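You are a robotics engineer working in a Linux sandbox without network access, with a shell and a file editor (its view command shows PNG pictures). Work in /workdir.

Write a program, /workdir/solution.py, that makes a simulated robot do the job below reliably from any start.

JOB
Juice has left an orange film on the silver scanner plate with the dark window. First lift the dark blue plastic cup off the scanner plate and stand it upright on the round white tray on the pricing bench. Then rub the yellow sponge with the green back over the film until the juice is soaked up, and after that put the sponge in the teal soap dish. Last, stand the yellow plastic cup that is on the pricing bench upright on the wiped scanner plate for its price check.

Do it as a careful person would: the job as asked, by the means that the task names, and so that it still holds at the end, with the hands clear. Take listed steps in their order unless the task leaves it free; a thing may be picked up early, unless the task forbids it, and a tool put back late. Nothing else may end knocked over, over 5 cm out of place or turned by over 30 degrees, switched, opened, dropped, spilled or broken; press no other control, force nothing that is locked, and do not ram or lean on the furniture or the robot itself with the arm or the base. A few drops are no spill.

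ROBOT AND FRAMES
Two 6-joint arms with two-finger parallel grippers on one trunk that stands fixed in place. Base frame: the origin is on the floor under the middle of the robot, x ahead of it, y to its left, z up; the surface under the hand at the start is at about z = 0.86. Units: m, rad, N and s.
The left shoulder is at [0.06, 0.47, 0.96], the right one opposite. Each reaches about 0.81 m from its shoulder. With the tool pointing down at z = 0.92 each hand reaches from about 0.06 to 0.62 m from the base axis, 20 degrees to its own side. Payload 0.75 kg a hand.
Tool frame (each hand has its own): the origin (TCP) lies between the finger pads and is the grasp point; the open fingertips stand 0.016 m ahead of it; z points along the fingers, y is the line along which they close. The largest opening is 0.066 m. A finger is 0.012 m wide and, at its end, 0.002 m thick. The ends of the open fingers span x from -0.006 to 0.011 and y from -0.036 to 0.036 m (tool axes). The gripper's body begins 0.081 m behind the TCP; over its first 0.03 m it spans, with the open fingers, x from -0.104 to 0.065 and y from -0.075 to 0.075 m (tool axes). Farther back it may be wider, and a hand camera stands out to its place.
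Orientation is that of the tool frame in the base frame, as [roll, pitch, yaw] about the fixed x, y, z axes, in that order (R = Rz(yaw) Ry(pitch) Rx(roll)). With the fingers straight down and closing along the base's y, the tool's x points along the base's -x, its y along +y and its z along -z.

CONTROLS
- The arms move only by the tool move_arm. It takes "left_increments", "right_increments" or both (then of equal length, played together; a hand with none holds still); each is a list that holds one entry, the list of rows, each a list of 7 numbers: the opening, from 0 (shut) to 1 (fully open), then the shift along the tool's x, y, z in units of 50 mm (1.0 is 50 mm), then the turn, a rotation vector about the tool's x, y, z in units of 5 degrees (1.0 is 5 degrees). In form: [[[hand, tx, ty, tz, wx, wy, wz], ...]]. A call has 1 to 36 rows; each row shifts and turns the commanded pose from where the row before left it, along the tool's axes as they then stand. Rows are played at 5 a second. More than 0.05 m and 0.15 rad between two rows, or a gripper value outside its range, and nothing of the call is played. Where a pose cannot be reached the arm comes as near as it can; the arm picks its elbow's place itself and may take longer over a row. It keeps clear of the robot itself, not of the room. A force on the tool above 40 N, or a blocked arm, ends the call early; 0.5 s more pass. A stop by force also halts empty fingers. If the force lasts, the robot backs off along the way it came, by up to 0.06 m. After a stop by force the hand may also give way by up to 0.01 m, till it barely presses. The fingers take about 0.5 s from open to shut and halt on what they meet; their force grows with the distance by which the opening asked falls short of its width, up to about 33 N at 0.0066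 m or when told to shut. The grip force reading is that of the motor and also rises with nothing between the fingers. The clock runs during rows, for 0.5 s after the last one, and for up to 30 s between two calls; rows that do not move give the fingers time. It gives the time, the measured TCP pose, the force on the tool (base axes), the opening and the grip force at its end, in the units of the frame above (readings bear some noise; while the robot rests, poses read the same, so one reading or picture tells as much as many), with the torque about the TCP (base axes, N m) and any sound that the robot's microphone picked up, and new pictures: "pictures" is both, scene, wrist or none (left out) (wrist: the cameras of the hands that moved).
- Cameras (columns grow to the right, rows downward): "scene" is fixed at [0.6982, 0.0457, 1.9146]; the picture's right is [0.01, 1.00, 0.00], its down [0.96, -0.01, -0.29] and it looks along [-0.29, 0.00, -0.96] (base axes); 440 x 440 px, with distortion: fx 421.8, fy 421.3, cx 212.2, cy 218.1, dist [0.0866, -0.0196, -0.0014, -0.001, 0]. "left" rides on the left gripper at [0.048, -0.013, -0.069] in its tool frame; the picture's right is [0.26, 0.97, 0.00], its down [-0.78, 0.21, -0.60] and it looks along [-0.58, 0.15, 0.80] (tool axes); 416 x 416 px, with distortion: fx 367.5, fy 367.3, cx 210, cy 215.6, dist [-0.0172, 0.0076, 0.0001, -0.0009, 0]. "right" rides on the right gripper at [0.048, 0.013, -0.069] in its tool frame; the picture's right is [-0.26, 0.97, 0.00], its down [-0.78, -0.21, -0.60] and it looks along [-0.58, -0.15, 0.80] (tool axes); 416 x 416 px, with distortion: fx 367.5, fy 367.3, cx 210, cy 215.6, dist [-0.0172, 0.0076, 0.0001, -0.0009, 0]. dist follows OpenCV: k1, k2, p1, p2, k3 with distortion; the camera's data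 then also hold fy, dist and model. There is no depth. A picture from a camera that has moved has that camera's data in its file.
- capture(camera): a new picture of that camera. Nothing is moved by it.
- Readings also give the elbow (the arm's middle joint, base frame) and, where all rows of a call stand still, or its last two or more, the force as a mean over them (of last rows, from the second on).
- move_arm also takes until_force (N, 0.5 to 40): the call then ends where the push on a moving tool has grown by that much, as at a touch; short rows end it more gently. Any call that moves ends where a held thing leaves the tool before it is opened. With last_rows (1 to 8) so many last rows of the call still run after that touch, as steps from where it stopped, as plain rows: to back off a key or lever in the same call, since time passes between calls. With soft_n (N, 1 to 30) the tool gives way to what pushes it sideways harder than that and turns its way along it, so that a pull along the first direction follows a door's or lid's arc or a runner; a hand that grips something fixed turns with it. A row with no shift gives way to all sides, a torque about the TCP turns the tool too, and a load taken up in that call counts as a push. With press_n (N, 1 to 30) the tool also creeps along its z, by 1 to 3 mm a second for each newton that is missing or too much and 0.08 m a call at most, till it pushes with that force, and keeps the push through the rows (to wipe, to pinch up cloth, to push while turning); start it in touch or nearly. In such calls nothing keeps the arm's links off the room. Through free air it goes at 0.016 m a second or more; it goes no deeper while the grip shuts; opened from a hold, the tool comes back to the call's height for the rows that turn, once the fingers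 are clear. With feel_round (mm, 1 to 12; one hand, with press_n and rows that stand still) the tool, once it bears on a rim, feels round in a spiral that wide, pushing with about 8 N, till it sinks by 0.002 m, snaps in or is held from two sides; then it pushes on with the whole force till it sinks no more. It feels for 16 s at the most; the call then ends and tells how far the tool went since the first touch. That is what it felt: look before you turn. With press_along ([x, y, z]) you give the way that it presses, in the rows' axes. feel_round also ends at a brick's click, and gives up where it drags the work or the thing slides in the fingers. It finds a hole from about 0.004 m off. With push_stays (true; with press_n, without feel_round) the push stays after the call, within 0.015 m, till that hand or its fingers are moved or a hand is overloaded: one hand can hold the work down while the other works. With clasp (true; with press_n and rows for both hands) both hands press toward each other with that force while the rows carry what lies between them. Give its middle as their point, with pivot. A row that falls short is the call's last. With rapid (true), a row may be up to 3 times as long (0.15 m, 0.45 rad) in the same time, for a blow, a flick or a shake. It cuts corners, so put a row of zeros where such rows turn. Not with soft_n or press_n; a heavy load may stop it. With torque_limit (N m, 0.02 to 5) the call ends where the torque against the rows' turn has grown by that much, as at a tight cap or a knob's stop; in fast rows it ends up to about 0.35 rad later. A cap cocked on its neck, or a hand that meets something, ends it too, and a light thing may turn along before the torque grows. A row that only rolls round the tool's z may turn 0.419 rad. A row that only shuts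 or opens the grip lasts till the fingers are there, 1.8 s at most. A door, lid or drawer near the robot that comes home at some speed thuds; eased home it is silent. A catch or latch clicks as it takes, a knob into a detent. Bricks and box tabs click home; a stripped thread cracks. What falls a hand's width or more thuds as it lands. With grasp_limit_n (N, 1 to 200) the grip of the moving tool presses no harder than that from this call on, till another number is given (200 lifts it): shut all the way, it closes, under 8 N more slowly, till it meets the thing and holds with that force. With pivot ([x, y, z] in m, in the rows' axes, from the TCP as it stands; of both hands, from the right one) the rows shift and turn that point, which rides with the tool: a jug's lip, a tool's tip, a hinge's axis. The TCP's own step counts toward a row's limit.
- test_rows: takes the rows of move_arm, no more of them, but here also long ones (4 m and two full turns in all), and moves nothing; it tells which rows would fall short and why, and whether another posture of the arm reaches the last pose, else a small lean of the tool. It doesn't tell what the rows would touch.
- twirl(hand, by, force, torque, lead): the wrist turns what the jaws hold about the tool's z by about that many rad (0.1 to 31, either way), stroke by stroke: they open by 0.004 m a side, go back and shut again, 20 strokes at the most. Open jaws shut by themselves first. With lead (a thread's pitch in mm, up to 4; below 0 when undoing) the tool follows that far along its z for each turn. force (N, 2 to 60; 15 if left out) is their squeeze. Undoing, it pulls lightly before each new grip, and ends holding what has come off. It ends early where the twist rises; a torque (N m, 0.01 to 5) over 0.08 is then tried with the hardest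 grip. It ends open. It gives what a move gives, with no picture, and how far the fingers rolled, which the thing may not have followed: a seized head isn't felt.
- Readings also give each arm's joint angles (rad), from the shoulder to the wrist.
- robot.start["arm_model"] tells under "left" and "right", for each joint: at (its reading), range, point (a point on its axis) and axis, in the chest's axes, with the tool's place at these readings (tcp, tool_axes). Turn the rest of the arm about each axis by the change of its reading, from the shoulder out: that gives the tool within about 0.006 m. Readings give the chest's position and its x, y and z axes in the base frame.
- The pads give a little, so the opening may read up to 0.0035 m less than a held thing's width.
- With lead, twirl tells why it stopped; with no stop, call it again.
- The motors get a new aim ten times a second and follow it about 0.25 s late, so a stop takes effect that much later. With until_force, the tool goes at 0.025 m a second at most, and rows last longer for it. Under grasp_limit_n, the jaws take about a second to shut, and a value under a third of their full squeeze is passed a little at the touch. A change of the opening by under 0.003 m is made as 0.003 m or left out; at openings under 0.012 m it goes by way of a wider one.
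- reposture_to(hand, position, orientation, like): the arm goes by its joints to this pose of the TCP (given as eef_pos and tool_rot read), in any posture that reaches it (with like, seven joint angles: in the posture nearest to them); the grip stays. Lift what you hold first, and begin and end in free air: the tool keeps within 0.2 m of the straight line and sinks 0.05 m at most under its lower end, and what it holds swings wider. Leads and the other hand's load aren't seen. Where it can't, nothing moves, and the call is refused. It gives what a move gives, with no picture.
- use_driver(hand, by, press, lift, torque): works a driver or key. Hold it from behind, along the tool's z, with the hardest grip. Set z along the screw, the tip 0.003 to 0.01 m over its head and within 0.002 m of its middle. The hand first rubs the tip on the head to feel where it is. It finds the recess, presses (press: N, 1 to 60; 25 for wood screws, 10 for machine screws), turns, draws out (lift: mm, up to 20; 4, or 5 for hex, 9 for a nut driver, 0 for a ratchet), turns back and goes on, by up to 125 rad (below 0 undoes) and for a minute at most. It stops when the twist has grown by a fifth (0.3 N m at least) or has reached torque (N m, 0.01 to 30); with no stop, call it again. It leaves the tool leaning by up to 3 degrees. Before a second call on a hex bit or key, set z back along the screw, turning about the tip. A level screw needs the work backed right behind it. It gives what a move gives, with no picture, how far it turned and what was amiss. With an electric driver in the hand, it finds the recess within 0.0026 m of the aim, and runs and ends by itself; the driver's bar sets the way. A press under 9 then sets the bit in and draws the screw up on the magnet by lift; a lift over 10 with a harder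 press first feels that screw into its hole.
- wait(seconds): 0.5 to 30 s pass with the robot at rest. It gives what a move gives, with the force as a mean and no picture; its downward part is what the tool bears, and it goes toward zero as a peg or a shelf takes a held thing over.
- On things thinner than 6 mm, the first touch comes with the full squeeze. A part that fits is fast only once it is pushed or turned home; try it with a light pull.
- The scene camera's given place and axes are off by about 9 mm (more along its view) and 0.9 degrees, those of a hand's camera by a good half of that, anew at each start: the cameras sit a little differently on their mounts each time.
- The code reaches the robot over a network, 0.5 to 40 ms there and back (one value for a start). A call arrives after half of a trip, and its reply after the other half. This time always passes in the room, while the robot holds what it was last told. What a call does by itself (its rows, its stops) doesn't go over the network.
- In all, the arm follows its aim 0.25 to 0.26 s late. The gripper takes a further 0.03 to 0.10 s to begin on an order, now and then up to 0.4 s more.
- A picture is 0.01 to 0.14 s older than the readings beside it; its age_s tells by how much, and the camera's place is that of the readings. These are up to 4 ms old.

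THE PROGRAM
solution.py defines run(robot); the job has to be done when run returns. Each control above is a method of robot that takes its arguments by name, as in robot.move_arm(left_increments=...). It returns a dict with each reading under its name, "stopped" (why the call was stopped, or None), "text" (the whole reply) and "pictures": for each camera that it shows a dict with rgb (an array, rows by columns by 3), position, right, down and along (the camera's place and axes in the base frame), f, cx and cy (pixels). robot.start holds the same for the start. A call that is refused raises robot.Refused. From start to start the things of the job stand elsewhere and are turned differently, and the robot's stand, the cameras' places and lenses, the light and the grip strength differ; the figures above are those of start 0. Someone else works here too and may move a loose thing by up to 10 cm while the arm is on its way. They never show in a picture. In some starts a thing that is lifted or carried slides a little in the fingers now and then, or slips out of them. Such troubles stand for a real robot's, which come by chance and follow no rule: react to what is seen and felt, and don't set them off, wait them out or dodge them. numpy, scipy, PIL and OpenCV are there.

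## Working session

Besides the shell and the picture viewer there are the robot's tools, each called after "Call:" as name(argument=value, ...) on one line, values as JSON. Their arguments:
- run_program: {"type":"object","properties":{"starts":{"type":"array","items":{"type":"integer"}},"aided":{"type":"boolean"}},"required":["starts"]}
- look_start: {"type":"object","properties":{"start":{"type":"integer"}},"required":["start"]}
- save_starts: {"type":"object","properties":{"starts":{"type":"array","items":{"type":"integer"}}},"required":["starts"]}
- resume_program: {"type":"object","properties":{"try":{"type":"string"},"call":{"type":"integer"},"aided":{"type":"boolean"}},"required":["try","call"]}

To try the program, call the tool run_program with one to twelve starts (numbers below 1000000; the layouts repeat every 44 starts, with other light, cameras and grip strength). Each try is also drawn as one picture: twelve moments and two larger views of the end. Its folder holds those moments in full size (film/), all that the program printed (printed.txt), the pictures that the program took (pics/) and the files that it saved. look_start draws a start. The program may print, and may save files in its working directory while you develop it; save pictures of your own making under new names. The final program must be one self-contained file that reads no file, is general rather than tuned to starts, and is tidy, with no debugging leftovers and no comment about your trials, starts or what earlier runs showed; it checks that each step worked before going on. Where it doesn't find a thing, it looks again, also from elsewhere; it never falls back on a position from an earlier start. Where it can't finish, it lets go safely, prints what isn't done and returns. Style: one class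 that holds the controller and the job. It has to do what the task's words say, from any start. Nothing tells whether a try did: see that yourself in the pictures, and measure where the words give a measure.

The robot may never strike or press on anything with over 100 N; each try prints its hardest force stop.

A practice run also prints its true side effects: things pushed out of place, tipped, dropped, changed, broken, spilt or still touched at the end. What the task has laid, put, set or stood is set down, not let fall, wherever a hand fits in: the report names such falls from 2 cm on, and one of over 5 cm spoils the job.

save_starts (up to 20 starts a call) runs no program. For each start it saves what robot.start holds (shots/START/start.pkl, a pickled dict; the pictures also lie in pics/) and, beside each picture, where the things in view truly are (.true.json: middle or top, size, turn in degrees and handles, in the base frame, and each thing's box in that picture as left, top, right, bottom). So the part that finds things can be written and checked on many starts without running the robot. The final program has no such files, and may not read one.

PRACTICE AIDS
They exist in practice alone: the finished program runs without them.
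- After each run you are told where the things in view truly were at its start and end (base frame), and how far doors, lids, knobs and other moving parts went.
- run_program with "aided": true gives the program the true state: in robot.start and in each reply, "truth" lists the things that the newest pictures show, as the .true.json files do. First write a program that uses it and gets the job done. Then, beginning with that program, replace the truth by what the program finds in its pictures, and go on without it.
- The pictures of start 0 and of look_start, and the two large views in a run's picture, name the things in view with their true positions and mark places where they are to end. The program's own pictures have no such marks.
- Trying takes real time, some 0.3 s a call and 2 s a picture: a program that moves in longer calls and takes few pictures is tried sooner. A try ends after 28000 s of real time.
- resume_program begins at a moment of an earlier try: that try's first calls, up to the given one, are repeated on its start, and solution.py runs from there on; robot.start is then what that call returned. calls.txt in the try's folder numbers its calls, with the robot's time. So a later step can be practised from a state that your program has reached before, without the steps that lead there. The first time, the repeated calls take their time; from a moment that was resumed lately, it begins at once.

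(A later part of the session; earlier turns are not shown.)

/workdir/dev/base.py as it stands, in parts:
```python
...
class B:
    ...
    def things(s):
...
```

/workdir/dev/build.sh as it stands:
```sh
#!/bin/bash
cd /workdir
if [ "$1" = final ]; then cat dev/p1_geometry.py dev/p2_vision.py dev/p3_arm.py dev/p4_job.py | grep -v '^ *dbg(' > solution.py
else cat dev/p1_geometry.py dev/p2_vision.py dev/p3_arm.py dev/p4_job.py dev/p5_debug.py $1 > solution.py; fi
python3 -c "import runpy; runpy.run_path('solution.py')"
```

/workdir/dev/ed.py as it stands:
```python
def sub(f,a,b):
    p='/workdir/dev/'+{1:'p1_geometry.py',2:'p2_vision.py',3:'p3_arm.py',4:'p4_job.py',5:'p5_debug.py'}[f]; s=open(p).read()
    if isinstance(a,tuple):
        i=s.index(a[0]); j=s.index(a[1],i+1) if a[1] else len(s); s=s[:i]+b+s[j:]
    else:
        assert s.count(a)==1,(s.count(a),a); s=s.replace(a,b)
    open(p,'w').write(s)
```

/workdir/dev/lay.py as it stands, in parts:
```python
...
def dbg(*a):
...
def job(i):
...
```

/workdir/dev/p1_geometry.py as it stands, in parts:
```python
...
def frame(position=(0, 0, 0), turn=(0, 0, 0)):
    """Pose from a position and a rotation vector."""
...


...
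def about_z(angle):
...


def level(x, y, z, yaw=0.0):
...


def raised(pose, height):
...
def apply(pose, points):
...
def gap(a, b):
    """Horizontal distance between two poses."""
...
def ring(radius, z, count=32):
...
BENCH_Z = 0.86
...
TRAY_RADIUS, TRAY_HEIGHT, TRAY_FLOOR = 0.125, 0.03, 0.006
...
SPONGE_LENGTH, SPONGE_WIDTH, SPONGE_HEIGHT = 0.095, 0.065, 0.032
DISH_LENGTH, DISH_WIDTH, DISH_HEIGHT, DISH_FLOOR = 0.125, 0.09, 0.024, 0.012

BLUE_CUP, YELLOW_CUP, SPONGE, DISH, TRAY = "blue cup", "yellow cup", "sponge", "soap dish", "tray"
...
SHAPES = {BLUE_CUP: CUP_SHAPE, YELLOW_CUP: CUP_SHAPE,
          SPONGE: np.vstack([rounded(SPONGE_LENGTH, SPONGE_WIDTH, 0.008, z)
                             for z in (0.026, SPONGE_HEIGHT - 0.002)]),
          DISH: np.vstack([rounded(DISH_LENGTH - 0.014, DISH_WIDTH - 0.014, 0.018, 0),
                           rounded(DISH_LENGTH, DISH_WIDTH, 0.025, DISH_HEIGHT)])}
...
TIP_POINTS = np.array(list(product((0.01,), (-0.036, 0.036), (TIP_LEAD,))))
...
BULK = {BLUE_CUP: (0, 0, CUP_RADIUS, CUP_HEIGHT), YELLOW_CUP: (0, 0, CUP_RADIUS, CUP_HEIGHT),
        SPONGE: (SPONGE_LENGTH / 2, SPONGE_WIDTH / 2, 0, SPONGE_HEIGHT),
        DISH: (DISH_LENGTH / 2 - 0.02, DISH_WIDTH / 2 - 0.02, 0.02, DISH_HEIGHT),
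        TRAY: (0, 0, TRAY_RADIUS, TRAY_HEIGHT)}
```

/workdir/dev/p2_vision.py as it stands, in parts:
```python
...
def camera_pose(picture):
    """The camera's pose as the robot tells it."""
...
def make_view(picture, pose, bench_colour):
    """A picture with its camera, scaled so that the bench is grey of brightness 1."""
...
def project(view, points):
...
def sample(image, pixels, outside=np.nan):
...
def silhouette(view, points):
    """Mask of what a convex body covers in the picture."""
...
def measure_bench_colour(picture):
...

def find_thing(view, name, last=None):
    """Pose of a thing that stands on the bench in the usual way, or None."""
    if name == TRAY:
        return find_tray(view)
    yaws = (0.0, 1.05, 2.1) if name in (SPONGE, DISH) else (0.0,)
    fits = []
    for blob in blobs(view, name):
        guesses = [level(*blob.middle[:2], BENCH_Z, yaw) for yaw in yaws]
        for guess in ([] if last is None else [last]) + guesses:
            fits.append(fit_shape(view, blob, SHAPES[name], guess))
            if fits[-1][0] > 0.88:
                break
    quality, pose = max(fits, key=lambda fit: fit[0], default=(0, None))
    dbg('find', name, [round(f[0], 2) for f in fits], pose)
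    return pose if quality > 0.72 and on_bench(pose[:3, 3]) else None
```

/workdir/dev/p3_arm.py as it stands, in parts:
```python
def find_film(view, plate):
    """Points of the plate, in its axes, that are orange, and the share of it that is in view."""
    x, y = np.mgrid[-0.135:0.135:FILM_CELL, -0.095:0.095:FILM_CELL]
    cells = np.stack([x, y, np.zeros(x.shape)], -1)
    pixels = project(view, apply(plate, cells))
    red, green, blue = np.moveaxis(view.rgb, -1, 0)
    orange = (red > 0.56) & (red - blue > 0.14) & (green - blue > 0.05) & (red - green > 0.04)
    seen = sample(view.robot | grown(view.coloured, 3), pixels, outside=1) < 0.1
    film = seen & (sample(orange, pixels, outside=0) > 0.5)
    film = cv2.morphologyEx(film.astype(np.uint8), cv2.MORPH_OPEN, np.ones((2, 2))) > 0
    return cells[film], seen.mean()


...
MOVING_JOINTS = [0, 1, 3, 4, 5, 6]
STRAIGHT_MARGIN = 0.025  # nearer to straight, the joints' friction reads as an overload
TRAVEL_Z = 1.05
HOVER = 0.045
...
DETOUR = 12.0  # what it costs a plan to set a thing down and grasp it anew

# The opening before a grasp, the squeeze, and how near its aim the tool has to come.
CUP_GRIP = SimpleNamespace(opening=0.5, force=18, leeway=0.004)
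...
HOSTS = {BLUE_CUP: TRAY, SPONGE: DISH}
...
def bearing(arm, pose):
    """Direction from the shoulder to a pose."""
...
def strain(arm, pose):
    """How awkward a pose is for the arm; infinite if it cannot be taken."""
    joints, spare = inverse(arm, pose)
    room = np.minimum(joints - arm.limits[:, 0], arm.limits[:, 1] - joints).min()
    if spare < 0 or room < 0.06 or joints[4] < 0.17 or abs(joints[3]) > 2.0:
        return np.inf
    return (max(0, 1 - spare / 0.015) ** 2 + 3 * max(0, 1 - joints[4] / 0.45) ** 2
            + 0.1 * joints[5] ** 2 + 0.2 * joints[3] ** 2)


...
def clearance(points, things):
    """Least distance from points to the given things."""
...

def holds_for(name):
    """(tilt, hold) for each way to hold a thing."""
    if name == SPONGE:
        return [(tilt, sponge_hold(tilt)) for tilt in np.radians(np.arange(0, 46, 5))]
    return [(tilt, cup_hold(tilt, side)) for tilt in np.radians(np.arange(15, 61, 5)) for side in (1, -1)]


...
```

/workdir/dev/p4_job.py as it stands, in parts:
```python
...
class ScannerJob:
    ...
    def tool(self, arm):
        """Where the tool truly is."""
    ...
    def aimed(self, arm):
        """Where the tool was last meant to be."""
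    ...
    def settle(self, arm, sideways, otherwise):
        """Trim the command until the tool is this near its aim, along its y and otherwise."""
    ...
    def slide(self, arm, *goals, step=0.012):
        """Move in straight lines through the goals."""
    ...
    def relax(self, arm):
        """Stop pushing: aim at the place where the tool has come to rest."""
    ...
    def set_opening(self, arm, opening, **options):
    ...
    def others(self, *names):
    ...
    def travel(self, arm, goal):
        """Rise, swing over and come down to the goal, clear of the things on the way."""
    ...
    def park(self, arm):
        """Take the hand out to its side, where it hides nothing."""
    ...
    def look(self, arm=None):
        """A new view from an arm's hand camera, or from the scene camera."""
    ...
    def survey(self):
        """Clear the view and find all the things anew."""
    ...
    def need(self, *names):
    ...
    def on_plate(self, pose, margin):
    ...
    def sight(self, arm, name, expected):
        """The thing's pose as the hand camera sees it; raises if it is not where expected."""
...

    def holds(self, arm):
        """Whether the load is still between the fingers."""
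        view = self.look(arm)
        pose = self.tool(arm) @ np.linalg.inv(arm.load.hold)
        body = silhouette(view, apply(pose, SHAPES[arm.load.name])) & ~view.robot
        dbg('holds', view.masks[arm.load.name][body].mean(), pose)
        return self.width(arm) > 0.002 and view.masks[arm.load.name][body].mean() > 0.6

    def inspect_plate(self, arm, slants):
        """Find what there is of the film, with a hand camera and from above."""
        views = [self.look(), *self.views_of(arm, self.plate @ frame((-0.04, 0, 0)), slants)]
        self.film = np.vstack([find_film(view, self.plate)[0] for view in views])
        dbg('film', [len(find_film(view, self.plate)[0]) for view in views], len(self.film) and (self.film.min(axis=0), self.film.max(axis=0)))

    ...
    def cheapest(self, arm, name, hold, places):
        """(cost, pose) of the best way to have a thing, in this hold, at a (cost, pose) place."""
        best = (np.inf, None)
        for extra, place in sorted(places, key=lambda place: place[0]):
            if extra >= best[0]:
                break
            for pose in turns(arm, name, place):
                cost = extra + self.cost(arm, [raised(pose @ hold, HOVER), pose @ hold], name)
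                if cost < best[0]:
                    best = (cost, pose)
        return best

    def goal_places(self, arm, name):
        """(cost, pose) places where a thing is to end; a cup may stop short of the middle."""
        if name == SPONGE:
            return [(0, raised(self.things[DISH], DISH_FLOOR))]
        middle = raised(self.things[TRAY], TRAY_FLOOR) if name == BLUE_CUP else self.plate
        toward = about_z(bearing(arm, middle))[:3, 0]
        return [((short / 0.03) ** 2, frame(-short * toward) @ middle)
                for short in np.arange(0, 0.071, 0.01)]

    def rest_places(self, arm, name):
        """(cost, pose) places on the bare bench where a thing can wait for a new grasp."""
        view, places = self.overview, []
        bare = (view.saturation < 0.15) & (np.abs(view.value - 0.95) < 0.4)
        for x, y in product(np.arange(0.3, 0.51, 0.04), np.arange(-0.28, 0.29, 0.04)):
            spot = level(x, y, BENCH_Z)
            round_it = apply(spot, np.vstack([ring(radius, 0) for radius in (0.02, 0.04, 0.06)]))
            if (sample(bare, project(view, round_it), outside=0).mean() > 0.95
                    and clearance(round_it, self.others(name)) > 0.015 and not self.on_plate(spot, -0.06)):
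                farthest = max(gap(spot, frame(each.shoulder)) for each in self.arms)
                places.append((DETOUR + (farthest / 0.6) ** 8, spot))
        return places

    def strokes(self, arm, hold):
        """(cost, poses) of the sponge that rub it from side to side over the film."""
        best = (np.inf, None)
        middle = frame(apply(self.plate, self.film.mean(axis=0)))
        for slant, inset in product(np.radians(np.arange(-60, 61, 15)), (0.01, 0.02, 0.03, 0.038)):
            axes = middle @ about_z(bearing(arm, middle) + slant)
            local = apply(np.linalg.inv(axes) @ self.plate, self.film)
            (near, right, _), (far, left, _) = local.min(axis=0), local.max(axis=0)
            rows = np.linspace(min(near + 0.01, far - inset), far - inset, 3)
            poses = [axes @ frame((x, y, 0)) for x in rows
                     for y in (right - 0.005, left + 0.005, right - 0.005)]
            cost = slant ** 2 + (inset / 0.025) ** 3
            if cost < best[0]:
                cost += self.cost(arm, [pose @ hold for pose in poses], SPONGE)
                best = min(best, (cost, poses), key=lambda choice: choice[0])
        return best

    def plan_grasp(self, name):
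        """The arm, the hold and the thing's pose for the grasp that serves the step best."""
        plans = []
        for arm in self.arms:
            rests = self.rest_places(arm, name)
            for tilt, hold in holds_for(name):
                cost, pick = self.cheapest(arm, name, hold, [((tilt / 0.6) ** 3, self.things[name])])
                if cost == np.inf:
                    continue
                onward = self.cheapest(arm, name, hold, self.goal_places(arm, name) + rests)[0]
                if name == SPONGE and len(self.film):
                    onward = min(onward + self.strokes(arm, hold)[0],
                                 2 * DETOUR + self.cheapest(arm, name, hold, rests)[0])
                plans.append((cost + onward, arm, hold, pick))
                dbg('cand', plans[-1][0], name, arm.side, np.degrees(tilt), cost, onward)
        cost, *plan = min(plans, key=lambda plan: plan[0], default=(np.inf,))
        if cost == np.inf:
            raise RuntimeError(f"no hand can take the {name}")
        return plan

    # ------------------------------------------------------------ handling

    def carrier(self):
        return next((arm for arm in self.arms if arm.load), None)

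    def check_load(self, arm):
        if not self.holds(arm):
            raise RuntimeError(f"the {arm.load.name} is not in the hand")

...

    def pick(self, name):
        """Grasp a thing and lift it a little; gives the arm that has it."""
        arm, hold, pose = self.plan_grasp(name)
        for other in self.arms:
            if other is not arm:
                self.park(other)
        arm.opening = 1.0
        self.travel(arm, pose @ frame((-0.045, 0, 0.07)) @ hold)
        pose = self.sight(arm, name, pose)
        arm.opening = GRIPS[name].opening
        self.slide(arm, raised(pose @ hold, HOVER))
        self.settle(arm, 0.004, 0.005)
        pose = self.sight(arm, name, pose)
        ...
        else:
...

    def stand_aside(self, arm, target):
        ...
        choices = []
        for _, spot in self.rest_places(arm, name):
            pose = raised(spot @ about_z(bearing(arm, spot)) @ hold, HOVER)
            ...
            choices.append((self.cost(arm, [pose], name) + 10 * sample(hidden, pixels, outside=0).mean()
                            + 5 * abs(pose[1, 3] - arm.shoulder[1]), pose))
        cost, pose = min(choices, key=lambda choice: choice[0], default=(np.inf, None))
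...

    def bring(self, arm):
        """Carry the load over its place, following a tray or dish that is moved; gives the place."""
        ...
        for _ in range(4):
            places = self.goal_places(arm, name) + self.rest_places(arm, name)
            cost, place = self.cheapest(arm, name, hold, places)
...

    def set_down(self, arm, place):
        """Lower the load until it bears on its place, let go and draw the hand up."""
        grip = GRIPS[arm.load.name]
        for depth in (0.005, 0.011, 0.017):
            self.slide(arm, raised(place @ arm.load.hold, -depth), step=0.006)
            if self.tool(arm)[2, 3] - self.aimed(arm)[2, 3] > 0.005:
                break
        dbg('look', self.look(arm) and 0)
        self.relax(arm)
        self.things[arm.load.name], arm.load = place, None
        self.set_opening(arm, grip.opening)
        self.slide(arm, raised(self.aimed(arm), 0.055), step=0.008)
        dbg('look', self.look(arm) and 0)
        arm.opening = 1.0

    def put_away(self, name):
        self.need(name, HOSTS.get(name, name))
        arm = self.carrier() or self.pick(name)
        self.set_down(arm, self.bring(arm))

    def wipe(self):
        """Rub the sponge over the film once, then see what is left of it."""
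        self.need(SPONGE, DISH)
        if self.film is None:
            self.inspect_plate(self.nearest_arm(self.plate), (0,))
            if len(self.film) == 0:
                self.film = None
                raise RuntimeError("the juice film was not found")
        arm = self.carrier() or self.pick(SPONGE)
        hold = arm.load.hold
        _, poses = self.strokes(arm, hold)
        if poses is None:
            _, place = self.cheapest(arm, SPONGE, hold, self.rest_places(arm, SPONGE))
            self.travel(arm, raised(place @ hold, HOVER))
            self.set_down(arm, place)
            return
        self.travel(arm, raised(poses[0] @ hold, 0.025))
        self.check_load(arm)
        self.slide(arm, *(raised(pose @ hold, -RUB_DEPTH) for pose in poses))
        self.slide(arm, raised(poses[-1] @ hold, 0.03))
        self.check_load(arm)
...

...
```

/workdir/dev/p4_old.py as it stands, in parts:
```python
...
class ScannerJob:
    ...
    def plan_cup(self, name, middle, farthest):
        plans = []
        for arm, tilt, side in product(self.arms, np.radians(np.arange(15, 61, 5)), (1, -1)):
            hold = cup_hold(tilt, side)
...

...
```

```bash
cd /workdir; cp dev/p4_job.py dev/p4_old.py; python3 - <<'E'
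exec(open('dev/ed.py').read())
sub(1,"0.125, 0.09, 0.024, 0.012","0.125, 0.09, 0.024, 0.015")
sub(3,"STRAIGHT_MARGIN = 0.025","STRAIGHT_MARGIN = 0.015")
sub(3,"max(0, 1 - spare / 0.015) ** 2 + 3 *","8 * max(0, 1 - spare / 0.025) ** 4 + 3 *")
sub(3,"np.arange(15, 61, 5)","np.arange(15, 66, 5)")
sub(3,("# The opening before a grasp","HOSTS ="),'''# The opening before a grasp, the squeeze, how near its aim the tool has to come,
# and how far below its place the thing is aimed, step by step, until it bears.
CUP_GRIP = SimpleNamespace(opening=0.5, force=18, leeway=0.004, depths=(0.005, 0.011, 0.017))
GRIPS = {BLUE_CUP: CUP_GRIP, YELLOW_CUP: CUP_GRIP,
         SPONGE: SimpleNamespace(opening=1.0, force=8, leeway=0.002, depths=(0.003,))}
''')
sub(3,"def holds_for(name):",'''def headroom(name, hold):
    """How far the tool has to rise from a hold to have its fingertips well over the thing."""
    return BULK[name][3] - apply(hold, TIP_POINTS)[:, 2].min() + 0.008


def holds_for(name):''')
sub(4,"""        best = (np.inf, None)
        for extra, place in sorted""","""        best, rise = (np.inf, None), headroom(name, hold)
        for extra, place in sorted""")
sub(4,"[raised(pose @ hold, HOVER), pose @ hold], name)","[raised(pose @ hold, rise), pose @ hold], name)")
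sub(4,("    def rest_places(self","    def strokes("),'''    def free_spots(self, name):
        """Places on the bare bench that have room for a thing."""
        view, spots = self.overview, []
        bare = (view.saturation < 0.15) & (np.abs(view.value - 0.95) < 0.4)
        for x, y in product(np.arange(0.3, 0.51, 0.04), np.arange(-0.56, 0.57, 0.04)):
            spot = level(x, y, BENCH_Z)
            round_it = apply(spot, np.vstack([ring(radius, 0) for radius in (0.02, 0.04, 0.06)]))
            if (sample(bare, project(view, round_it), outside=0).mean() > 0.95
                    and clearance(round_it, self.others(name)) > 0.015 and not self.on_plate(spot, -0.06)):
                spots.append(spot)
        return spots

    def rest_places(self, name):
        """(cost, pose) places where a thing can wait for a new grasp by either hand."""
        return [(DETOUR + max(gap(spot, frame(arm.shoulder)) / 0.6 for arm in self.arms) ** 8, spot)
                for spot in self.free_spots(name)]

''')
sub(4,("    def plan_grasp(self","    # ------------------------------------------------------------ handling"),'''    def plan_grasp(self, name, places):
        """(cost, arm, hold, the thing's pose) of the grasp that best gets it to one of the places."""
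        plans, rests = [(np.inf, None, None, None)], self.rest_places(name)
        for arm, (tilt, hold) in product(self.arms, holds_for(name)):
            cost, pick = self.cheapest(arm, name, hold, [((tilt / 0.6) ** 3, self.things[name])])
            if cost == np.inf:
                continue
            onward = self.cheapest(arm, name, hold, places + rests)[0]
            if name == SPONGE and len(self.film):
                onward = min(onward + self.strokes(arm, hold)[0],
                             2 * DETOUR + self.cheapest(arm, name, hold, rests)[0])
            plans.append((cost + onward, arm, hold, pick))
            dbg('cand', plans[-1][0], name, arm.side, np.degrees(tilt), cost, onward)
        return min(plans, key=lambda plan: plan[0])

    def in_the_way(self, name):
        """Whether the yellow cup stands where the hand needs room to work with the named thing."""
        if name == YELLOW_CUP or YELLOW_CUP not in self.things:
            return False
        cost = self.plan_grasp(name, self.goal_places(name))[0]
        if cost < DETOUR:
            return False
        cup = self.things.pop(YELLOW_CUP)
        unhindered = self.plan_grasp(name, self.goal_places(name))[0]
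        self.things[YELLOW_CUP] = cup
        return cost > unhindered + DETOUR / 2

''')
sub(4,("    def goal_places(self","    def free_spots("),'''    def goal_places(self, name):
        """(cost, pose) places where a thing is to end; a cup may stop short of the middle."""
        if name == SPONGE:
            return [(0, raised(self.things[DISH], DISH_FLOOR))]
        middle = raised(self.things[TRAY], TRAY_FLOOR) if name == BLUE_CUP else self.plate
        return [((short / 0.03) ** 2, frame(-short * about_z(bearing(arm, middle))[:3, 0]) @ middle)
                for arm, short in product(self.arms, np.arange(0, 0.071, 0.01))]

''')
sub(4,("    def pick(self, name):","        pose = self.sight(arm, name, pose)\n        if name == SPONGE"),'''    def pick(self, name, places):
        """Grasp a thing that is to go to one of the places and lift it a little; gives the arm."""
        _, arm, hold, pose = self.plan_grasp(name, places)
        if arm is None:
            raise RuntimeError(f"no hand can take the {name}")
        for other in self.arms:
            if other is not arm:
                self.park(other)
        arm.opening = 1.0
        rise, back = headroom(name, hold), 0.03 + 0.045 * abs(hold[0, 2] / hold[2, 2])
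        self.travel(arm, pose @ frame((-back, 0, rise + 0.02)) @ hold)
        pose = self.sight(arm, name, pose)
        arm.opening = GRIPS[name].opening
        self.slide(arm, raised(pose @ hold, rise))
        self.settle(arm, 0.004, 0.005)
''')
sub(4,"for _, spot in self.rest_places(arm, name):","for spot in self.free_spots(name):")
sub(4,"+ 5 * abs(pose[1, 3] - arm.shoulder[1]), pose))","+ 5 * abs(pose[1, 3] - 0.6 * arm.shoulder[1]), pose))")
sub(4,"places = self.goal_places(arm, name) + self.rest_places(arm, name)","places = self.goal_places(name) + self.rest_places(name)")
sub(4,("    def set_down(self","    def wipe(self"),'''    def set_down(self, arm, place):
        """Lower the load until it bears on its place, let go and draw the hand up."""
        name, hold = arm.load.name, arm.load.hold
        for depth in GRIPS[name].depths:
            self.slide(arm, raised(place @ hold, -depth), step=0.006)
            if self.tool(arm)[2, 3] - self.aimed(arm)[2, 3] > 0.005:
                break
        dbg('look', self.look(arm) and 0)
        self.relax(arm)
        self.set_opening(arm, GRIPS[name].opening)
        self.slide(arm, raised(self.aimed(arm), headroom(name, hold) + 0.005), step=0.008)
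        view = self.look(arm)
        in_hand, left = (overlap(view, name, pose) for pose in (self.load_pose(arm), place))
        dbg('release', in_hand, left)
        if in_hand > left:
            self.set_opening(arm, 0.0)
            raise RuntimeError(f"the {name} has stuck between the fingers")
        self.things[name], arm.load, arm.opening = place, None, 1.0

    def lay_aside(self, arm, places):
        """Set the load down at the best of some places on the bench."""
        _, place = self.cheapest(arm, arm.load.name, arm.load.hold, places)
        if place is None:
            raise RuntimeError(f"no place for the {arm.load.name} is in reach")
        self.travel(arm, raised(place @ arm.load.hold, HOVER))
        self.check_load(arm)
        self.set_down(arm, place)

    def take(self, name):
        """The arm that holds the thing, which is picked up if need be."""
        if self.carrier():
            return self.carrier()
        if self.in_the_way(name):
            busy = [self.plate, *self.others(YELLOW_CUP).values()]
            places = [(sum((0.2 / gap(spot, pose)) ** 4 for pose in busy), spot)
                      for spot in self.free_spots(YELLOW_CUP)]
            self.lay_aside(self.pick(YELLOW_CUP, places), places)
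            self.survey()
            self.need(name, HOSTS[name])
        return self.pick(name, self.goal_places(name))

    def put_away(self, name):
        self.need(name, HOSTS.get(name, name))
        arm = self.take(name)
        self.set_down(arm, self.bring(arm))

''')
sub(4,"arm = self.carrier() or self.pick(SPONGE)","arm = self.take(SPONGE)")
sub(4,("            _, place = self.cheapest(arm, SPONGE, hold, self.rest_places(arm","            return\n        self.travel(arm, raised(poses[0]"),"            self.lay_aside(arm, self.rest_places(SPONGE))\n")
sub(4,"""    def holds(self, arm):""","""    def load_pose(self, arm):
        return self.tool(arm) @ np.linalg.inv(arm.load.hold)

    def holds(self, arm):""")
sub(4,"""        pose = self.tool(arm) @ np.linalg.inv(arm.load.hold)
        body""","""        pose = self.load_pose(arm)
        body""")
sub(2,"def find_thing(",'''def overlap(view, name, pose):
    """How well a thing at this pose accounts for the patches of its colour, from 0 to 1."""
    body = silhouette(view, apply(pose, SHAPES[name])) & ~view.robot
    seen = view.masks[name] & ~view.robot
    return np.sum(body & seen) / max(1, np.sum(body | seen))


def find_thing(''')
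sub(4,"""        self.film = np.vstack([find_film(view, self.plate)[0] for view in views])
""","""        self.film = np.vstack([find_film(view, self.plate) for view in views])
""")
sub(4,"[len(find_film(view, self.plate)[0]) for view in views]","[len(find_film(view, self.plate)) for view in views]")
sub(3,'''that are orange, and the share of it that is in view."""''','''that lie in orange patches."""''')
sub(3,'''    film = cv2.morphologyEx(film.astype(np.uint8), cv2.MORPH_OPEN, np.ones((2, 2))) > 0
    return cells[film], seen.mean()''','''    film = cv2.morphologyEx(film.astype(np.uint8), cv2.MORPH_OPEN, np.ones((2, 2)))
    labels = cv2.connectedComponents(film)[1]
    return cells[(film > 0) & (np.bincount(labels.ravel()) > 6)[labels]]''')
E
cat > dev/plans.py <<'E'
exec(open('/workdir/dev/lay.py').read())
from multiprocessing import Pool
def one(i):
    j=job(i); pic=j.reading['pictures']['scene']; j.overview=make_view(pic,camera_pose(pic),measure_bench_colour(pic))
    j.overview.saturation[:]=0; j.overview.value[:]=1
    j.film=np.array([(-.06+.03*np.cos(a),.015+.035*np.sin(a),0) for a in np.arange(0,6.3,.3)]); o=f'{i}'
    for n in(BLUE_CUP,SPONGE,YELLOW_CUP):
        t=time.time()
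        if j.in_the_way(n):
            busy=[j.plate,*j.others(YELLOW_CUP).values()]; places=[(sum((0.2/gap(s,p))**4 for p in busy),s) for s in j.free_spots(YELLOW_CUP)]
            c,a,h,p=j.plan_grasp(YELLOW_CUP,places); j.things[YELLOW_CUP]=j.cheapest(a,YELLOW_CUP,h,places)[1]; o+=f' ASIDE {c:.1f} {j.things[YELLOW_CUP][:2,3]}'
        c,a,h,p=j.plan_grasp(n,j.goal_places(n)); o+=f' {a.side[0]}{np.degrees(np.arccos(-h[2,2])):.0f}:{c:.0f}'
        if time.time()-t>8: o+=f'({time.time()-t:.0f}s)'
        j.things[n]=j.goal_places(n)[0][1]
    return o
with Pool(4) as P: print(' | '.join(P.map(one,range(40))))
E
nproc; time python3 dev/plans.py
```

```text
2
0 l45:3 l25:2 l40:2 | 1 r40:2 l35:3 l50:5 | 2 l45:2 l20:0 l35:1 | 3 l40:2 l20:1 l35:1 | 4 l50:4 l30:2 l45:3 | 5 l50:5 l25:1 l40:2 | 6 r30:1 r45:5 l60:10 | 7 r45:3 l40:3 l50:5 | 8 l55:8 l30:4 l40:2 | 9 l50:4 l25:1 l40:2 | 10 l50:4 l35:2 l50:4 | 11 l40:3 l30:5 l40:2 | 12 l40:2 l25:1 l40:2 | 13 l40:2 l20:1 l40:2 | 14 r45:3 l35:3 l50:5 | 15 l40:3 l25:1 l40:2 | 16 l40:2 l25:1 l40:2 | 17 l40:2 l25:1 l40:2 | 18 l35:2 l25:1 l40:2 | 19 r55:5 l30:1 l45:3 | 20 l40:2 l40:4 l45:3 | 21 l35:2 l25:1 l40:2 | 22 l40:2 l30:2 l45:3 | 23 r25:0 r45:7 l60:10 | 24 l50:6 l25:1 l40:2 | 25 l35:2 l25:1 l40:2 | 26 r60:6 l30:2 l45:3 | 27 r40:2 l35:3 l50:5 | 28 l60:8 l25:1 l40:2 | 29 l55:7 l25:1 l40:2 | 30 l50:5 l25:1 l40:2 | 31 r45:3 ASIDE 0.4 [0.3  0.56] l40:3 l50:5 | 32 r45:3 l35:3 l50:5 | 33 l35:2 l20:1 l35:1 | 34 l40:2 l25:1 l40:2 | 35 r45:3 l40:3 l50:5 | 36 l45:2 l20:1 l35:1 | 37 r45:3 l40:4 l50:4 | 38 l45:3 l25:2 l40:2 | 39 l55:6 l25:2 l40:2
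real	0m20.767s
user	0m40.154s
sys	0m0.366s
```

```bash
cd /workdir; python3 - <<'E'
exec(open('dev/ed.py').read())
sub(4,"np.arange(-0.56, 0.57, 0.04)","np.arange(-0.52, 0.53, 0.04)")
E
dev/build.sh
```

```text
(no output)
```

Call:
run_program(starts=[6,7,11,23,26,28,31,19,20,24,35,37], aided=true)

```text
start 6: the program ran to its end; ended at 323 s after 130 calls; force stops 0; side effects: none; picture: runs/011_start6/film.png
truly, at the start (base frame, m): plastic cup middle [0.577, -0.113, 0.912], turned 67.0 degrees; round tray middle [0.393, -0.357, 0.876], turned 91.0 degrees; sponge middle [0.366, -0.021, 0.876]; soap dish middle [0.484, 0.028, 0.873], turned -89.0 degrees; plastic cup middle [0.532, 0.213, 0.91], turned 99.0 degrees; scanner plate top [0.66, -0.05, 0.862], turned -90.0 degrees; promotion sticker middle [0.538, -0.615, 0.861], turned -94.0 degrees; backing card middle [0.54, -0.58, 0.86], turned -94.0 degrees; promotion sticker middle [0.542, -0.545, 0.861], turned -94.0 degrees; tea towel middle [0.593, -0.9, 0.863], its own corners [[0.473, -1.063, 0.861], [0.478, -1.061, 0.863], [0.477, -1.054, 0.864], [0.478, -1.05, 0.866]], 27% lying open
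truly, at the end (base frame, m): plastic cup middle [0.41, -0.355, 0.913], turned 65.0 degrees; round tray middle [0.393, -0.357, 0.876], turned 91.0 degrees; sponge middle [0.482, 0.029, 0.891]; soap dish middle [0.481, 0.03, 0.872], turned -89.0 degrees; plastic cup middle [0.64, -0.022, 0.912], turned 165.0 degrees; scanner plate top [0.66, -0.05, 0.862], turned -90.0 degrees; promotion sticker middle [0.538, -0.615, 0.861], turned -94.0 degrees; backing card middle [0.54, -0.58, 0.86], turned -94.0 degrees; promotion sticker middle [0.542, -0.545, 0.861], turned -94.0 degrees
truly, parts that move: print key slides from 0 (shut) to 3 (open) mm: -0 at the start, -0 to -0 on the way, -0 at the end; printer lid turns from 0 (shut) to 95 (open) degrees: -0 at the start, -0 to -0 on the way, -0 at the end; clear key slides from 0 (shut) to 3 (open) mm: -0 at the start, -0 to -0 on the way, -0 at the end; price checker switch turns from -12 (shut) to 12 (open) degrees: 12 at the start, 12 to 12 on the way, 12 at the end; barcode scanner trigger turns from 0 (shut) to 12 (open) degrees: -0 at the start, -0 to -0 on the way, -0 at the end

start 7: the program ran to its end; ended at 311 s after 131 calls; force stops 0; side effects: none; picture: runs/011_start7/film.png
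truly, at the start (base frame, m): plastic cup middle [0.56, 0.004, 0.912], turned 169.0 degrees; round tray middle [0.506, -0.232, 0.876], turned 160.0 degrees; sponge middle [0.355, 0.098, 0.876]; soap dish middle [0.353, 0.318, 0.872], turned 113.0 degrees; plastic cup middle [0.534, 0.311, 0.91], turned -51.0 degrees; scanner plate top [0.66, 0.05, 0.862], turned -90.0 degrees
truly, at the end (base frame, m): plastic cup middle [0.522, -0.229, 0.913], turned 138.0 degrees; round tray middle [0.506, -0.232, 0.876], turned 160.0 degrees; sponge middle [0.352, 0.32, 0.89]; soap dish middle [0.353, 0.318, 0.872], turned 113.0 degrees; plastic cup middle [0.657, 0.048, 0.912], turned -112.0 degrees; scanner plate top [0.66, 0.05, 0.862], turned -90.0 degrees; promotion sticker middle [0.537, -0.515, 0.861], turned -94.0 degrees; backing card middle [0.54, -0.48, 0.86], turned -94.0 degrees; tea towel middle [0.593, -0.8, 0.863], its own corners [[0.473, -0.963, 0.861], [0.478, -0.961, 0.863], [0.477, -0.955, 0.864], [0.477, -0.95, 0.866]], 27% lying open
truly, parts that move: print key slides from 0 (shut) to 3 (open) mm: -0 at the start, -0 to -0 on the way, -0 at the end; printer lid turns from 0 (shut) to 95 (open) degrees: -0 at the start, -0 to -0 on the way, -0 at the end; clear key slides from 0 (shut) to 3 (open) mm: -0 at the start, -0 to -0 on the way, -0 at the end; price checker switch turns from -12 (shut) to 12 (open) degrees: 12 at the start, 12 to 12 on the way, 12 at the end; barcode scanner trigger turns from 0 (shut) to 12 (open) degrees: -0 at the start, -0 to -0 on the way, -0 at the end

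start 11: the program ran to its end; ended at 401 s after 175 calls; force stops 0; side effects: none; picture: runs/011_start11/film.png
truly, at the start (base frame, m): plastic cup middle [0.566, 0.094, 0.912], turned -149.0 degrees; round tray middle [0.335, -0.173, 0.876], turned -76.0 degrees; sponge middle [0.275, 0.092, 0.876]; soap dish middle [0.402, 0.419, 0.872], turned -78.0 degrees; plastic cup middle [0.602, 0.294, 0.91], turned -6.0 degrees; scanner plate top [0.66, 0.15, 0.862], turned -90.0 degrees
truly, at the end (base frame, m): plastic cup middle [0.324, -0.173, 0.913], turned 149.0 degrees; round tray middle [0.336, -0.176, 0.876], turned -75.0 degrees; sponge middle [0.402, 0.422, 0.891]; soap dish middle [0.402, 0.419, 0.872], turned -78.0 degrees; plastic cup middle [0.672, 0.149, 0.912], turned 43.0 degrees; tea towel middle [0.593, -0.7, 0.863], its own corners [[0.473, -0.863, 0.861], [0.478, -0.861, 0.863], [0.477, -0.855, 0.864], [0.477, -0.85, 0.866]], 27% lying open
truly, parts that move: barcode scanner trigger turns from 0 (shut) to 12 (open) degrees: -0 at the start, -0 to -0 on the way, -0 at the end; price checker switch turns from -12 (shut) to 12 (open) degrees: 12 at the start, 12 to 12 on the way, 12 at the end; print key slides from 0 (shut) to 3 (open) mm: -0 at the start, -0 to -0 on the way, -0 at the end; printer lid turns from 0 (shut) to 95 (open) degrees: -0 at the start, -0 to -0 on the way, -0 at the end; clear key slides from 0 (shut) to 3 (open) mm: -0 at the start, -0 to -0 on the way, -0 at the end

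start 23: the program ran to its end; ended at 200 s after 78 calls; force stops 0; side effects: sponge is still touched; picture: runs/011_start23/film.png
truly, at the start (base frame, m): plastic cup middle [0.56, -0.11, 0.912], turned -90.0 degrees; round tray middle [0.344, -0.429, 0.876], turned -97.0 degrees; sponge middle [0.402, -0.047, 0.876]; soap dish middle [0.324, 0.112, 0.872], turned -172.0 degrees; plastic cup middle [0.549, 0.236, 0.91], turned -59.0 degrees; scanner plate top [0.66, -0.05, 0.862], turned -90.0 degrees; promotion sticker middle [0.542, -0.545, 0.861], turned -94.0 degrees
truly, at the end (base frame, m): plastic cup middle [0.363, -0.433, 0.913], turned -107.0 degrees; round tray middle [0.344, -0.429, 0.876], turned -97.0 degrees; sponge middle [0.206, -0.67, 1.058]; soap dish middle [0.324, 0.112, 0.872], turned -172.0 degrees; plastic cup middle [0.549, 0.236, 0.91], turned -59.0 degrees; scanner plate top [0.66, -0.05, 0.862], turned -90.0 degrees; promotion sticker middle [0.538, -0.615, 0.861], turned -94.0 degrees; backing card middle [0.54, -0.58, 0.86], turned -94.0 degrees; promotion sticker middle [0.542, -0.545, 0.861], turned -94.0 degrees
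truly, parts that move: print key slides from 0 (shut) to 3 (open) mm: -0 at the start, -0 to -0 on the way, -0 at the end; printer lid turns from 0 (shut) to 95 (open) degrees: -0 at the start, -0 to -0 on the way, -0 at the end; clear key slides from 0 (shut) to 3 (open) mm: -0 at the start, -0 to -0 on the way, -0 at the end; price checker switch turns from -12 (shut) to 12 (open) degrees: 12 at the start, 12 to 12 on the way, 12 at the end; barcode scanner trigger turns from 0 (shut) to 12 (open) degrees: -0 at the start, -0 to -0 on the way, -0 at the end
Not done: the juice is not wiped up; the sponge is not in the soap dish; the yellow cup is not on the plate

start 26: the program ran to its end; ended at 312 s after 119 calls; force stops 0; side effects: none; picture: runs/011_start26/film.png
truly, at the start (base frame, m): plastic cup middle [0.57, 0.052, 0.912], turned -175.0 degrees; round tray middle [0.453, -0.178, 0.876], turned -70.0 degrees; sponge middle [0.453, 0.089, 0.876]; soap dish middle [0.436, 0.385, 0.872], turned -108.0 degrees; plastic cup middle [0.61, 0.315, 0.91], turned 70.0 degrees; scanner plate top [0.66, 0.1, 0.862], turned -90.0 degrees
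truly, at the end (base frame, m): plastic cup middle [0.453, -0.189, 0.913], turned 72.0 degrees; round tray middle [0.453, -0.178, 0.876], turned -70.0 degrees; sponge middle [0.433, 0.382, 0.891]; soap dish middle [0.436, 0.385, 0.872], turned -108.0 degrees; plastic cup middle [0.61, 0.315, 0.91], turned 70.0 degrees; scanner plate top [0.66, 0.1, 0.862], turned -90.0 degrees; tea towel middle [0.593, -0.75, 0.863], its own corners [[0.473, -0.913, 0.861], [0.478, -0.911, 0.863], [0.477, -0.904, 0.864], [0.478, -0.9, 0.866]], 27% lying open; promotion sticker middle [0.538, -0.465, 0.861], turned -94.0 degrees; backing card middle [0.54, -0.43, 0.86], turned -94.0 degrees
truly, parts that move: barcode scanner trigger turns from 0 (shut) to 12 (open) degrees: -0 at the start, -0 to -0 on the way, -0 at the end; print key slides from 0 (shut) to 3 (open) mm: -0 at the start, -0 to -0 on the way, -0 at the end; printer lid turns from 0 (shut) to 95 (open) degrees: -0 at the start, -0 to -0 on the way, -0 at the end; clear key slides from 0 (shut) to 3 (open) mm: -0 at the start, -0 to -0 on the way, -0 at the end; price checker switch turns from -12 (shut) to 12 (open) degrees: 12 at the start, 12 to 12 on the way, 12 at the end
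Not done: the sponge is not in the soap dish; the yellow cup is not on the plate

start 28: the program ran to its end; ended at 266 s after 109 calls; force stops 0; side effects: none; picture: runs/011_start28/film.png
truly, at the start (base frame, m): plastic cup middle [0.563, 0.108, 0.912], turned -40.0 degrees; round tray middle [0.343, -0.249, 0.876], turned -2.0 degrees; sponge middle [0.453, 0.126, 0.876]; soap dish middle [0.372, 0.401, 0.872], turned -118.0 degrees; plastic cup middle [0.682, 0.369, 0.91], turned 16.0 degrees; scanner plate top [0.66, 0.15, 0.862], turned -90.0 degrees; tea towel middle [0.593, -0.7, 0.863], its own corners [[0.473, -0.863, 0.861], [0.478, -0.861, 0.863], [0.477, -0.854, 0.864], [0.478, -0.85, 0.866]], 27% lying open; promotion sticker middle [0.538, -0.415, 0.861], turned -94.0 degrees; backing card middle [0.54, -0.38, 0.86], turned -94.0 degrees; promotion sticker middle [0.542, -0.345, 0.861], turned -94.0 degrees
truly, at the end (base frame, m): plastic cup middle [0.313, -0.23, 0.913], turned -130.0 degrees; round tray middle [0.343, -0.249, 0.876], turned -2.0 degrees; sponge middle [0.379, 0.403, 0.892]; soap dish middle [0.372, 0.401, 0.872], turned -118.0 degrees; plastic cup middle [0.682, 0.369, 0.91], turned 16.0 degrees; scanner plate top [0.66, 0.15, 0.862], turned -90.0 degrees; tea towel middle [0.593, -0.7, 0.863], its own corners [[0.473, -0.863, 0.861], [0.478, -0.861, 0.863], [0.477, -0.854, 0.864], [0.478, -0.85, 0.866]], 27% lying open
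truly, parts that move: price checker switch turns from -12 (shut) to 12 (open) degrees: 12 at the start, 12 to 12 on the way, 12 at the end; print key slides from 0 (shut) to 3 (open) mm: -0 at the start, -0 to -0 on the way, -0 at the end; printer lid turns from 0 (shut) to 95 (open) degrees: -0 at the start, -0 to -0 on the way, -0 at the end; barcode scanner trigger turns from 0 (shut) to 12 (open) degrees: -0 at the start, -0 to -0 on the way, -0 at the end; clear key slides from 0 (shut) to 3 (open) mm: -0 at the start, -0 to -0 on the way, -0 at the end
Not done: the sponge is not in the soap dish; the yellow cup is not on the plate

start 31: the program ran to its end; ended at 365 s after 155 calls; force stops 0; side effects: none; picture: runs/011_start31/film.png
truly, at the start (base frame, m): plastic cup middle [0.568, -0.012, 0.912], turned 20.0 degrees; round tray middle [0.361, -0.206, 0.876], turned -9.0 degrees; sponge middle [0.462, 0.084, 0.876]; soap dish middle [0.424, 0.31, 0.872], turned -177.0 degrees; plastic cup middle [0.524, 0.184, 0.91], turned 162.0 degrees; scanner plate top [0.66, 0.05, 0.862], turned -90.0 degrees
truly, at the end (base frame, m): plastic cup middle [0.369, -0.2, 0.913], turned 51.0 degrees; round tray middle [0.362, -0.203, 0.876], turned -9.0 degrees; sponge middle [0.423, 0.31, 0.891]; soap dish middle [0.424, 0.31, 0.872], turned -177.0 degrees; plastic cup middle [0.65, 0.054, 0.912], turned 170.0 degrees; scanner plate top [0.66, 0.05, 0.862], turned -90.0 degrees; promotion sticker middle [0.537, -0.515, 0.861], turned -94.0 degrees; backing card middle [0.54, -0.48, 0.86], turned -94.0 degrees; promotion sticker middle [0.542, -0.445, 0.861], turned -94.0 degrees; tea towel middle [0.593, -0.8, 0.863],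 its own corners [[0.473, -0.963, 0.861], [0.478, -0.961, 0.863], [0.477, -0.955, 0.864], [0.477, -0.95, 0.866]], 27% lying open
truly, parts that move: print key slides from 0 (shut) to 3 (open) mm: -0 at the start, -0 to -0 on the way, -0 at the end; printer lid turns from 0 (shut) to 95 (open) degrees: -0 at the start, -0 to -0 on the way, -0 at the end; clear key slides from 0 (shut) to 3 (open) mm: -0 at the start, -0 to -0 on the way, -0 at the end; price checker switch turns from -12 (shut) to 12 (open) degrees: 12 at the start, 12 to 12 on the way, 12 at the end; barcode scanner trigger turns from 0 (shut) to 12 (open) degrees: -0 at the start, -0 to -0 on the way, -0 at the end

start 19: the program ran to its end; ended at 326 s after 134 calls; force stops 0; side effects: none; picture: runs/011_start19/film.png
truly, at the start (base frame, m): plastic cup middle [0.56, 0.04, 0.912], turned -90.0 degrees; round tray middle [0.319, -0.236, 0.876], turned 86.0 degrees; sponge middle [0.271, 0.097, 0.876]; soap dish middle [0.418, 0.156, 0.872], turned -71.0 degrees; plastic cup middle [0.631, 0.409, 0.91], turned 83.0 degrees; scanner plate top [0.66, 0.1, 0.862], turned -90.0 degrees
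truly, at the end (base frame, m): plastic cup middle [0.337, -0.251, 0.913], turned -172.0 degrees; round tray middle [0.319, -0.236, 0.876], turned 86.0 degrees; sponge middle [0.418, 0.158, 0.89]; soap dish middle [0.418, 0.156, 0.872], turned -71.0 degrees; plastic cup middle [0.65, 0.099, 0.912], turned 80.0 degrees; scanner plate top [0.66, 0.1, 0.862], turned -90.0 degrees; tea towel middle [0.593, -0.75, 0.863], its own corners [[0.473, -0.913, 0.861], [0.478, -0.911, 0.863], [0.477, -0.905, 0.864], [0.477, -0.9, 0.866]], 27% lying open; promotion sticker middle [0.537, -0.465, 0.861], turned -94.0 degrees
truly, parts that move: barcode scanner trigger turns from 0 (shut) to 12 (open) degrees: -0 at the start, -0 to -0 on the way, -0 at the end; price checker switch turns from -12 (shut) to 12 (open) degrees: 12 at the start, 12 to 12 on the way, 12 at the end; print key slides from 0 (shut) to 3 (open) mm: -0 at the start, -0 to -0 on the way, -0 at the end; printer lid turns from 0 (shut) to 95 (open) degrees: -0 at the start, -0 to -0 on the way, -0 at the end; clear key slides from 0 (shut) to 3 (open) mm: -0 at the start, -0 to -0 on the way, -0 at the end

start 20: the program ran to its end; ended at 319 s after 137 calls; force stops 0; side effects: none; picture: runs/011_start20/film.png
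truly, at the start (base frame, m): plastic cup middle [0.573, 0.051, 0.912], turned 172.0 degrees; round tray middle [0.322, -0.151, 0.876], turned -67.0 degrees; sponge middle [0.365, 0.1, 0.876]; soap dish middle [0.374, 0.35, 0.872], turned 112.0 degrees; plastic cup middle [0.643, 0.244, 0.91], turned -170.0 degrees; scanner plate top [0.66, 0.1, 0.862], turned -90.0 degrees; tea towel middle [0.593, -0.75, 0.863], its own corners [[0.473, -0.913, 0.861], [0.478, -0.911, 0.863], [0.477, -0.905, 0.864], [0.477, -0.9, 0.866]], 27% lying open; backing card middle [0.54, -0.43, 0.86], turned -94.0 degrees; promotion sticker middle [0.542, -0.395, 0.861], turned -94.0 degrees; delivery docket middle [0.7, -0.43, 0.86], turned -86.0 degrees
truly, at the end (base frame, m): plastic cup middle [0.322, -0.168, 0.913], turned 160.0 degrees; round tray middle [0.322, -0.152, 0.876], turned -67.0 degrees; sponge middle [0.373, 0.352, 0.891]; soap dish middle [0.374, 0.35, 0.872], turned 112.0 degrees; plastic cup middle [0.661, 0.092, 0.912], turned -155.0 degrees; tea towel middle [0.593, -0.75, 0.863], its own corners [[0.473, -0.913, 0.861], [0.478, -0.911, 0.863], [0.477, -0.905, 0.864], [0.477, -0.9, 0.866]], 27% lying open
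truly, parts that move: barcode scanner trigger turns from 0 (shut) to 12 (open) degrees: -0 at the start, -0 to -0 on the way, -0 at the end; price checker switch turns from -12 (shut) to 12 (open) degrees: 12 at the start, 12 to 12 on the way, 12 at the end; print key slides from 0 (shut) to 3 (open) mm: -0 at the start, -0 to -0 on the way, -0 at the end; printer lid turns from 0 (shut) to 95 (open) degrees: -0 at the start, -0 to -0 on the way, -0 at the end; clear key slides from 0 (shut) to 3 (open) mm: -0 at the start, -0 to -0 on the way, -0 at the end

start 24: the program ran to its end; ended at 318 s after 130 calls; force stops 0; side effects: none; picture: runs/011_start24/film.png
truly, at the start (base frame, m): plastic cup middle [0.568, 0.107, 0.912], turned -8.0 degrees; round tray middle [0.336, -0.23, 0.876], turned -17.0 degrees; sponge middle [0.334, 0.147, 0.876]; soap dish middle [0.363, 0.316, 0.872], turned -96.0 degrees; plastic cup middle [0.697, 0.337, 0.91], turned -96.0 degrees; scanner plate top [0.66, 0.15, 0.862], turned -90.0 degrees; promotion sticker middle [0.542, -0.345, 0.861], turned -94.0 degrees
truly, at the end (base frame, m): plastic cup middle [0.327, -0.222, 0.913], turned 11.0 degrees; round tray middle [0.336, -0.23, 0.876], turned -17.0 degrees; sponge middle [0.363, 0.317, 0.892]; soap dish middle [0.363, 0.316, 0.872], turned -96.0 degrees; plastic cup middle [0.672, 0.15, 0.912], turned -81.0 degrees; scanner plate top [0.66, 0.15, 0.862], turned -90.0 degrees; tea towel middle [0.593, -0.7, 0.863], its own corners [[0.473, -0.863, 0.861], [0.478, -0.861, 0.863], [0.477, -0.854, 0.864], [0.478, -0.85, 0.866]], 27% lying open
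truly, parts that move: barcode scanner trigger turns from 0 (shut) to 12 (open) degrees: -0 at the start, -0 to -0 on the way, -0 at the end; price checker switch turns from -12 (shut) to 12 (open) degrees: 12 at the start, 12 to 12 on the way, 12 at the end; clear key slides from 0 (shut) to 3 (open) mm: -0 at the start, -0 to -0 on the way, -0 at the end; print key slides from 0 (shut) to 3 (open) mm: -0 at the start, -0 to -0 on the way, -0 at the end; printer lid turns from 0 (shut) to 95 (open) degrees: -0 at the start, -0 to -0 on the way, -0 at the end

start 35: the program ran to its end; ended at 507 s after 203 calls; force stops 0; side effects: sponge is still touched; picture: runs/011_start35/film.png
truly, at the start (base frame, m): plastic cup middle [0.56, -0.01, 0.912], turned -90.0 degrees; round tray middle [0.383, -0.22, 0.876], turned 104.0 degrees; sponge middle [0.366, 0.012, 0.876]; soap dish middle [0.349, 0.339, 0.872], turned -138.0 degrees; plastic cup middle [0.593, 0.294, 0.91], turned -126.0 degrees; scanner plate top [0.66, 0.05, 0.862], turned -90.0 degrees; promotion sticker middle [0.538, -0.515, 0.861], turned -94.0 degrees; tea towel middle [0.593, -0.8, 0.863], its own corners [[0.473, -0.963, 0.861], [0.478, -0.961, 0.863], [0.477, -0.954, 0.864], [0.478, -0.95, 0.866]], 27% lying open; backing card middle [0.54, -0.48, 0.86], turned -94.0 degrees; promotion sticker middle [0.542, -0.445, 0.861], turned -94.0 degrees; delivery docket middle [0.7, -0.48, 0.86], turned -86.0 degrees
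truly, at the end (base frame, m): plastic cup middle [0.362, -0.182, 0.913], turned -177.0 degrees; round tray middle [0.384, -0.222, 0.876], turned 104.0 degrees; sponge middle [0.556, 0.057, 0.878]; soap dish middle [0.349, 0.339, 0.872], turned -138.0 degrees; plastic cup middle [0.593, 0.294, 0.91], turned -126.0 degrees; scanner plate top [0.66, 0.05, 0.862], turned -90.0 degrees; price checker switch middle [0.925, 0.07, 0.9], turned to 12.0 degrees (shut -12.0, open 12.0); clear key middle [0.925, 0.015, 0.9], slid to -0.0 (shut 0.0, open 0.003); barcode scanner trigger middle [0.906, 0.225, 0.985], turned to -0.0 degrees (shut 0.0, open 12.0); promotion sticker middle [0.538, -0.515, 0.861], turned -94.0 degrees; label roll middle [0.94, -0.105, 0.89], turned -90.0 degrees; barcode scanner middle [0.94, 0.225, 0.956], turned -90.0 degrees; ticket printer middle [0.865, -0.24, 0.902], turned -90.0 degrees; backing card middle [0.54, -0.48, 0.86], turned -94.0 degrees
truly, parts that move: barcode scanner trigger turns from 0 (shut) to 12 (open) degrees: -0 at the start, -0 to -0 on the way, -0 at the end; print key slides from 0 (shut) to 3 (open) mm: -0 at the start, -0 to -0 on the way, -0 at the end; printer lid turns from 0 (shut) to 95 (open) degrees: -0 at the start, -0 to -0 on the way, -0 at the end; clear key slides from 0 (shut) to 3 (open) mm: -0 at the start, -0 to -0 on the way, -0 at the end; price checker switch turns from -12 (shut) to 12 (open) degrees: 12 at the start, 12 to 12 on the way, 12 at the end
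Not done: the juice is not wiped up; the sponge is not in the soap dish; the yellow cup is not on the plate

start 37: the program ran to its end; ended at 326 s after 133 calls; force stops 1, the hardest at 40 N; side effects: none; picture: runs/011_start37/film.png
truly, at the start (base frame, m): plastic cup middle [0.563, 0.004, 0.912], turned -159.0 degrees; round tray middle [0.325, -0.28, 0.876], turned -6.0 degrees; sponge middle [0.286, 0.123, 0.876]; soap dish middle [0.429, 0.176, 0.872], turned -171.0 degrees; plastic cup middle [0.61, 0.246, 0.91], turned -119.0 degrees; scanner plate top [0.66, 0.05, 0.862], turned -90.0 degrees
truly, at the end (base frame, m): plastic cup middle [0.326, -0.274, 0.913], turned -132.0 degrees; round tray middle [0.325, -0.28, 0.876], turned -6.0 degrees; sponge middle [0.431, 0.176, 0.891]; soap dish middle [0.429, 0.176, 0.872], turned -171.0 degrees; plastic cup middle [0.65, 0.058, 0.912], turned -85.0 degrees; promotion sticker middle [0.537, -0.515, 0.861], turned -94.0 degrees; backing card middle [0.54, -0.48, 0.86], turned -94.0 degrees; tea towel middle [0.593, -0.8, 0.863], its own corners [[0.473, -0.963, 0.861], [0.478, -0.961, 0.863], [0.477, -0.955, 0.864], [0.477, -0.95, 0.866]], 27% lying open; promotion sticker middle [0.542, -0.445, 0.861], turned -94.0 degrees
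truly, parts that move: print key slides from 0 (shut) to 3 (open) mm: -0 at the start, -0 to -0 on the way, -0 at the end; printer lid turns from 0 (shut) to 95 (open) degrees: -0 at the start, -0 to -0 on the way, -0 at the end; clear key slides from 0 (shut) to 3 (open) mm: -0 at the start, -0 to -0 on the way, -0 at the end; price checker switch turns from -12 (shut) to 12 (open) degrees: 12 at the start, 12 to 12 on the way, 12 at the end; barcode scanner trigger turns from 0 (shut) to 12 (open) degrees: -0 at the start, -0 to -0 on the way, -0 at the end
```

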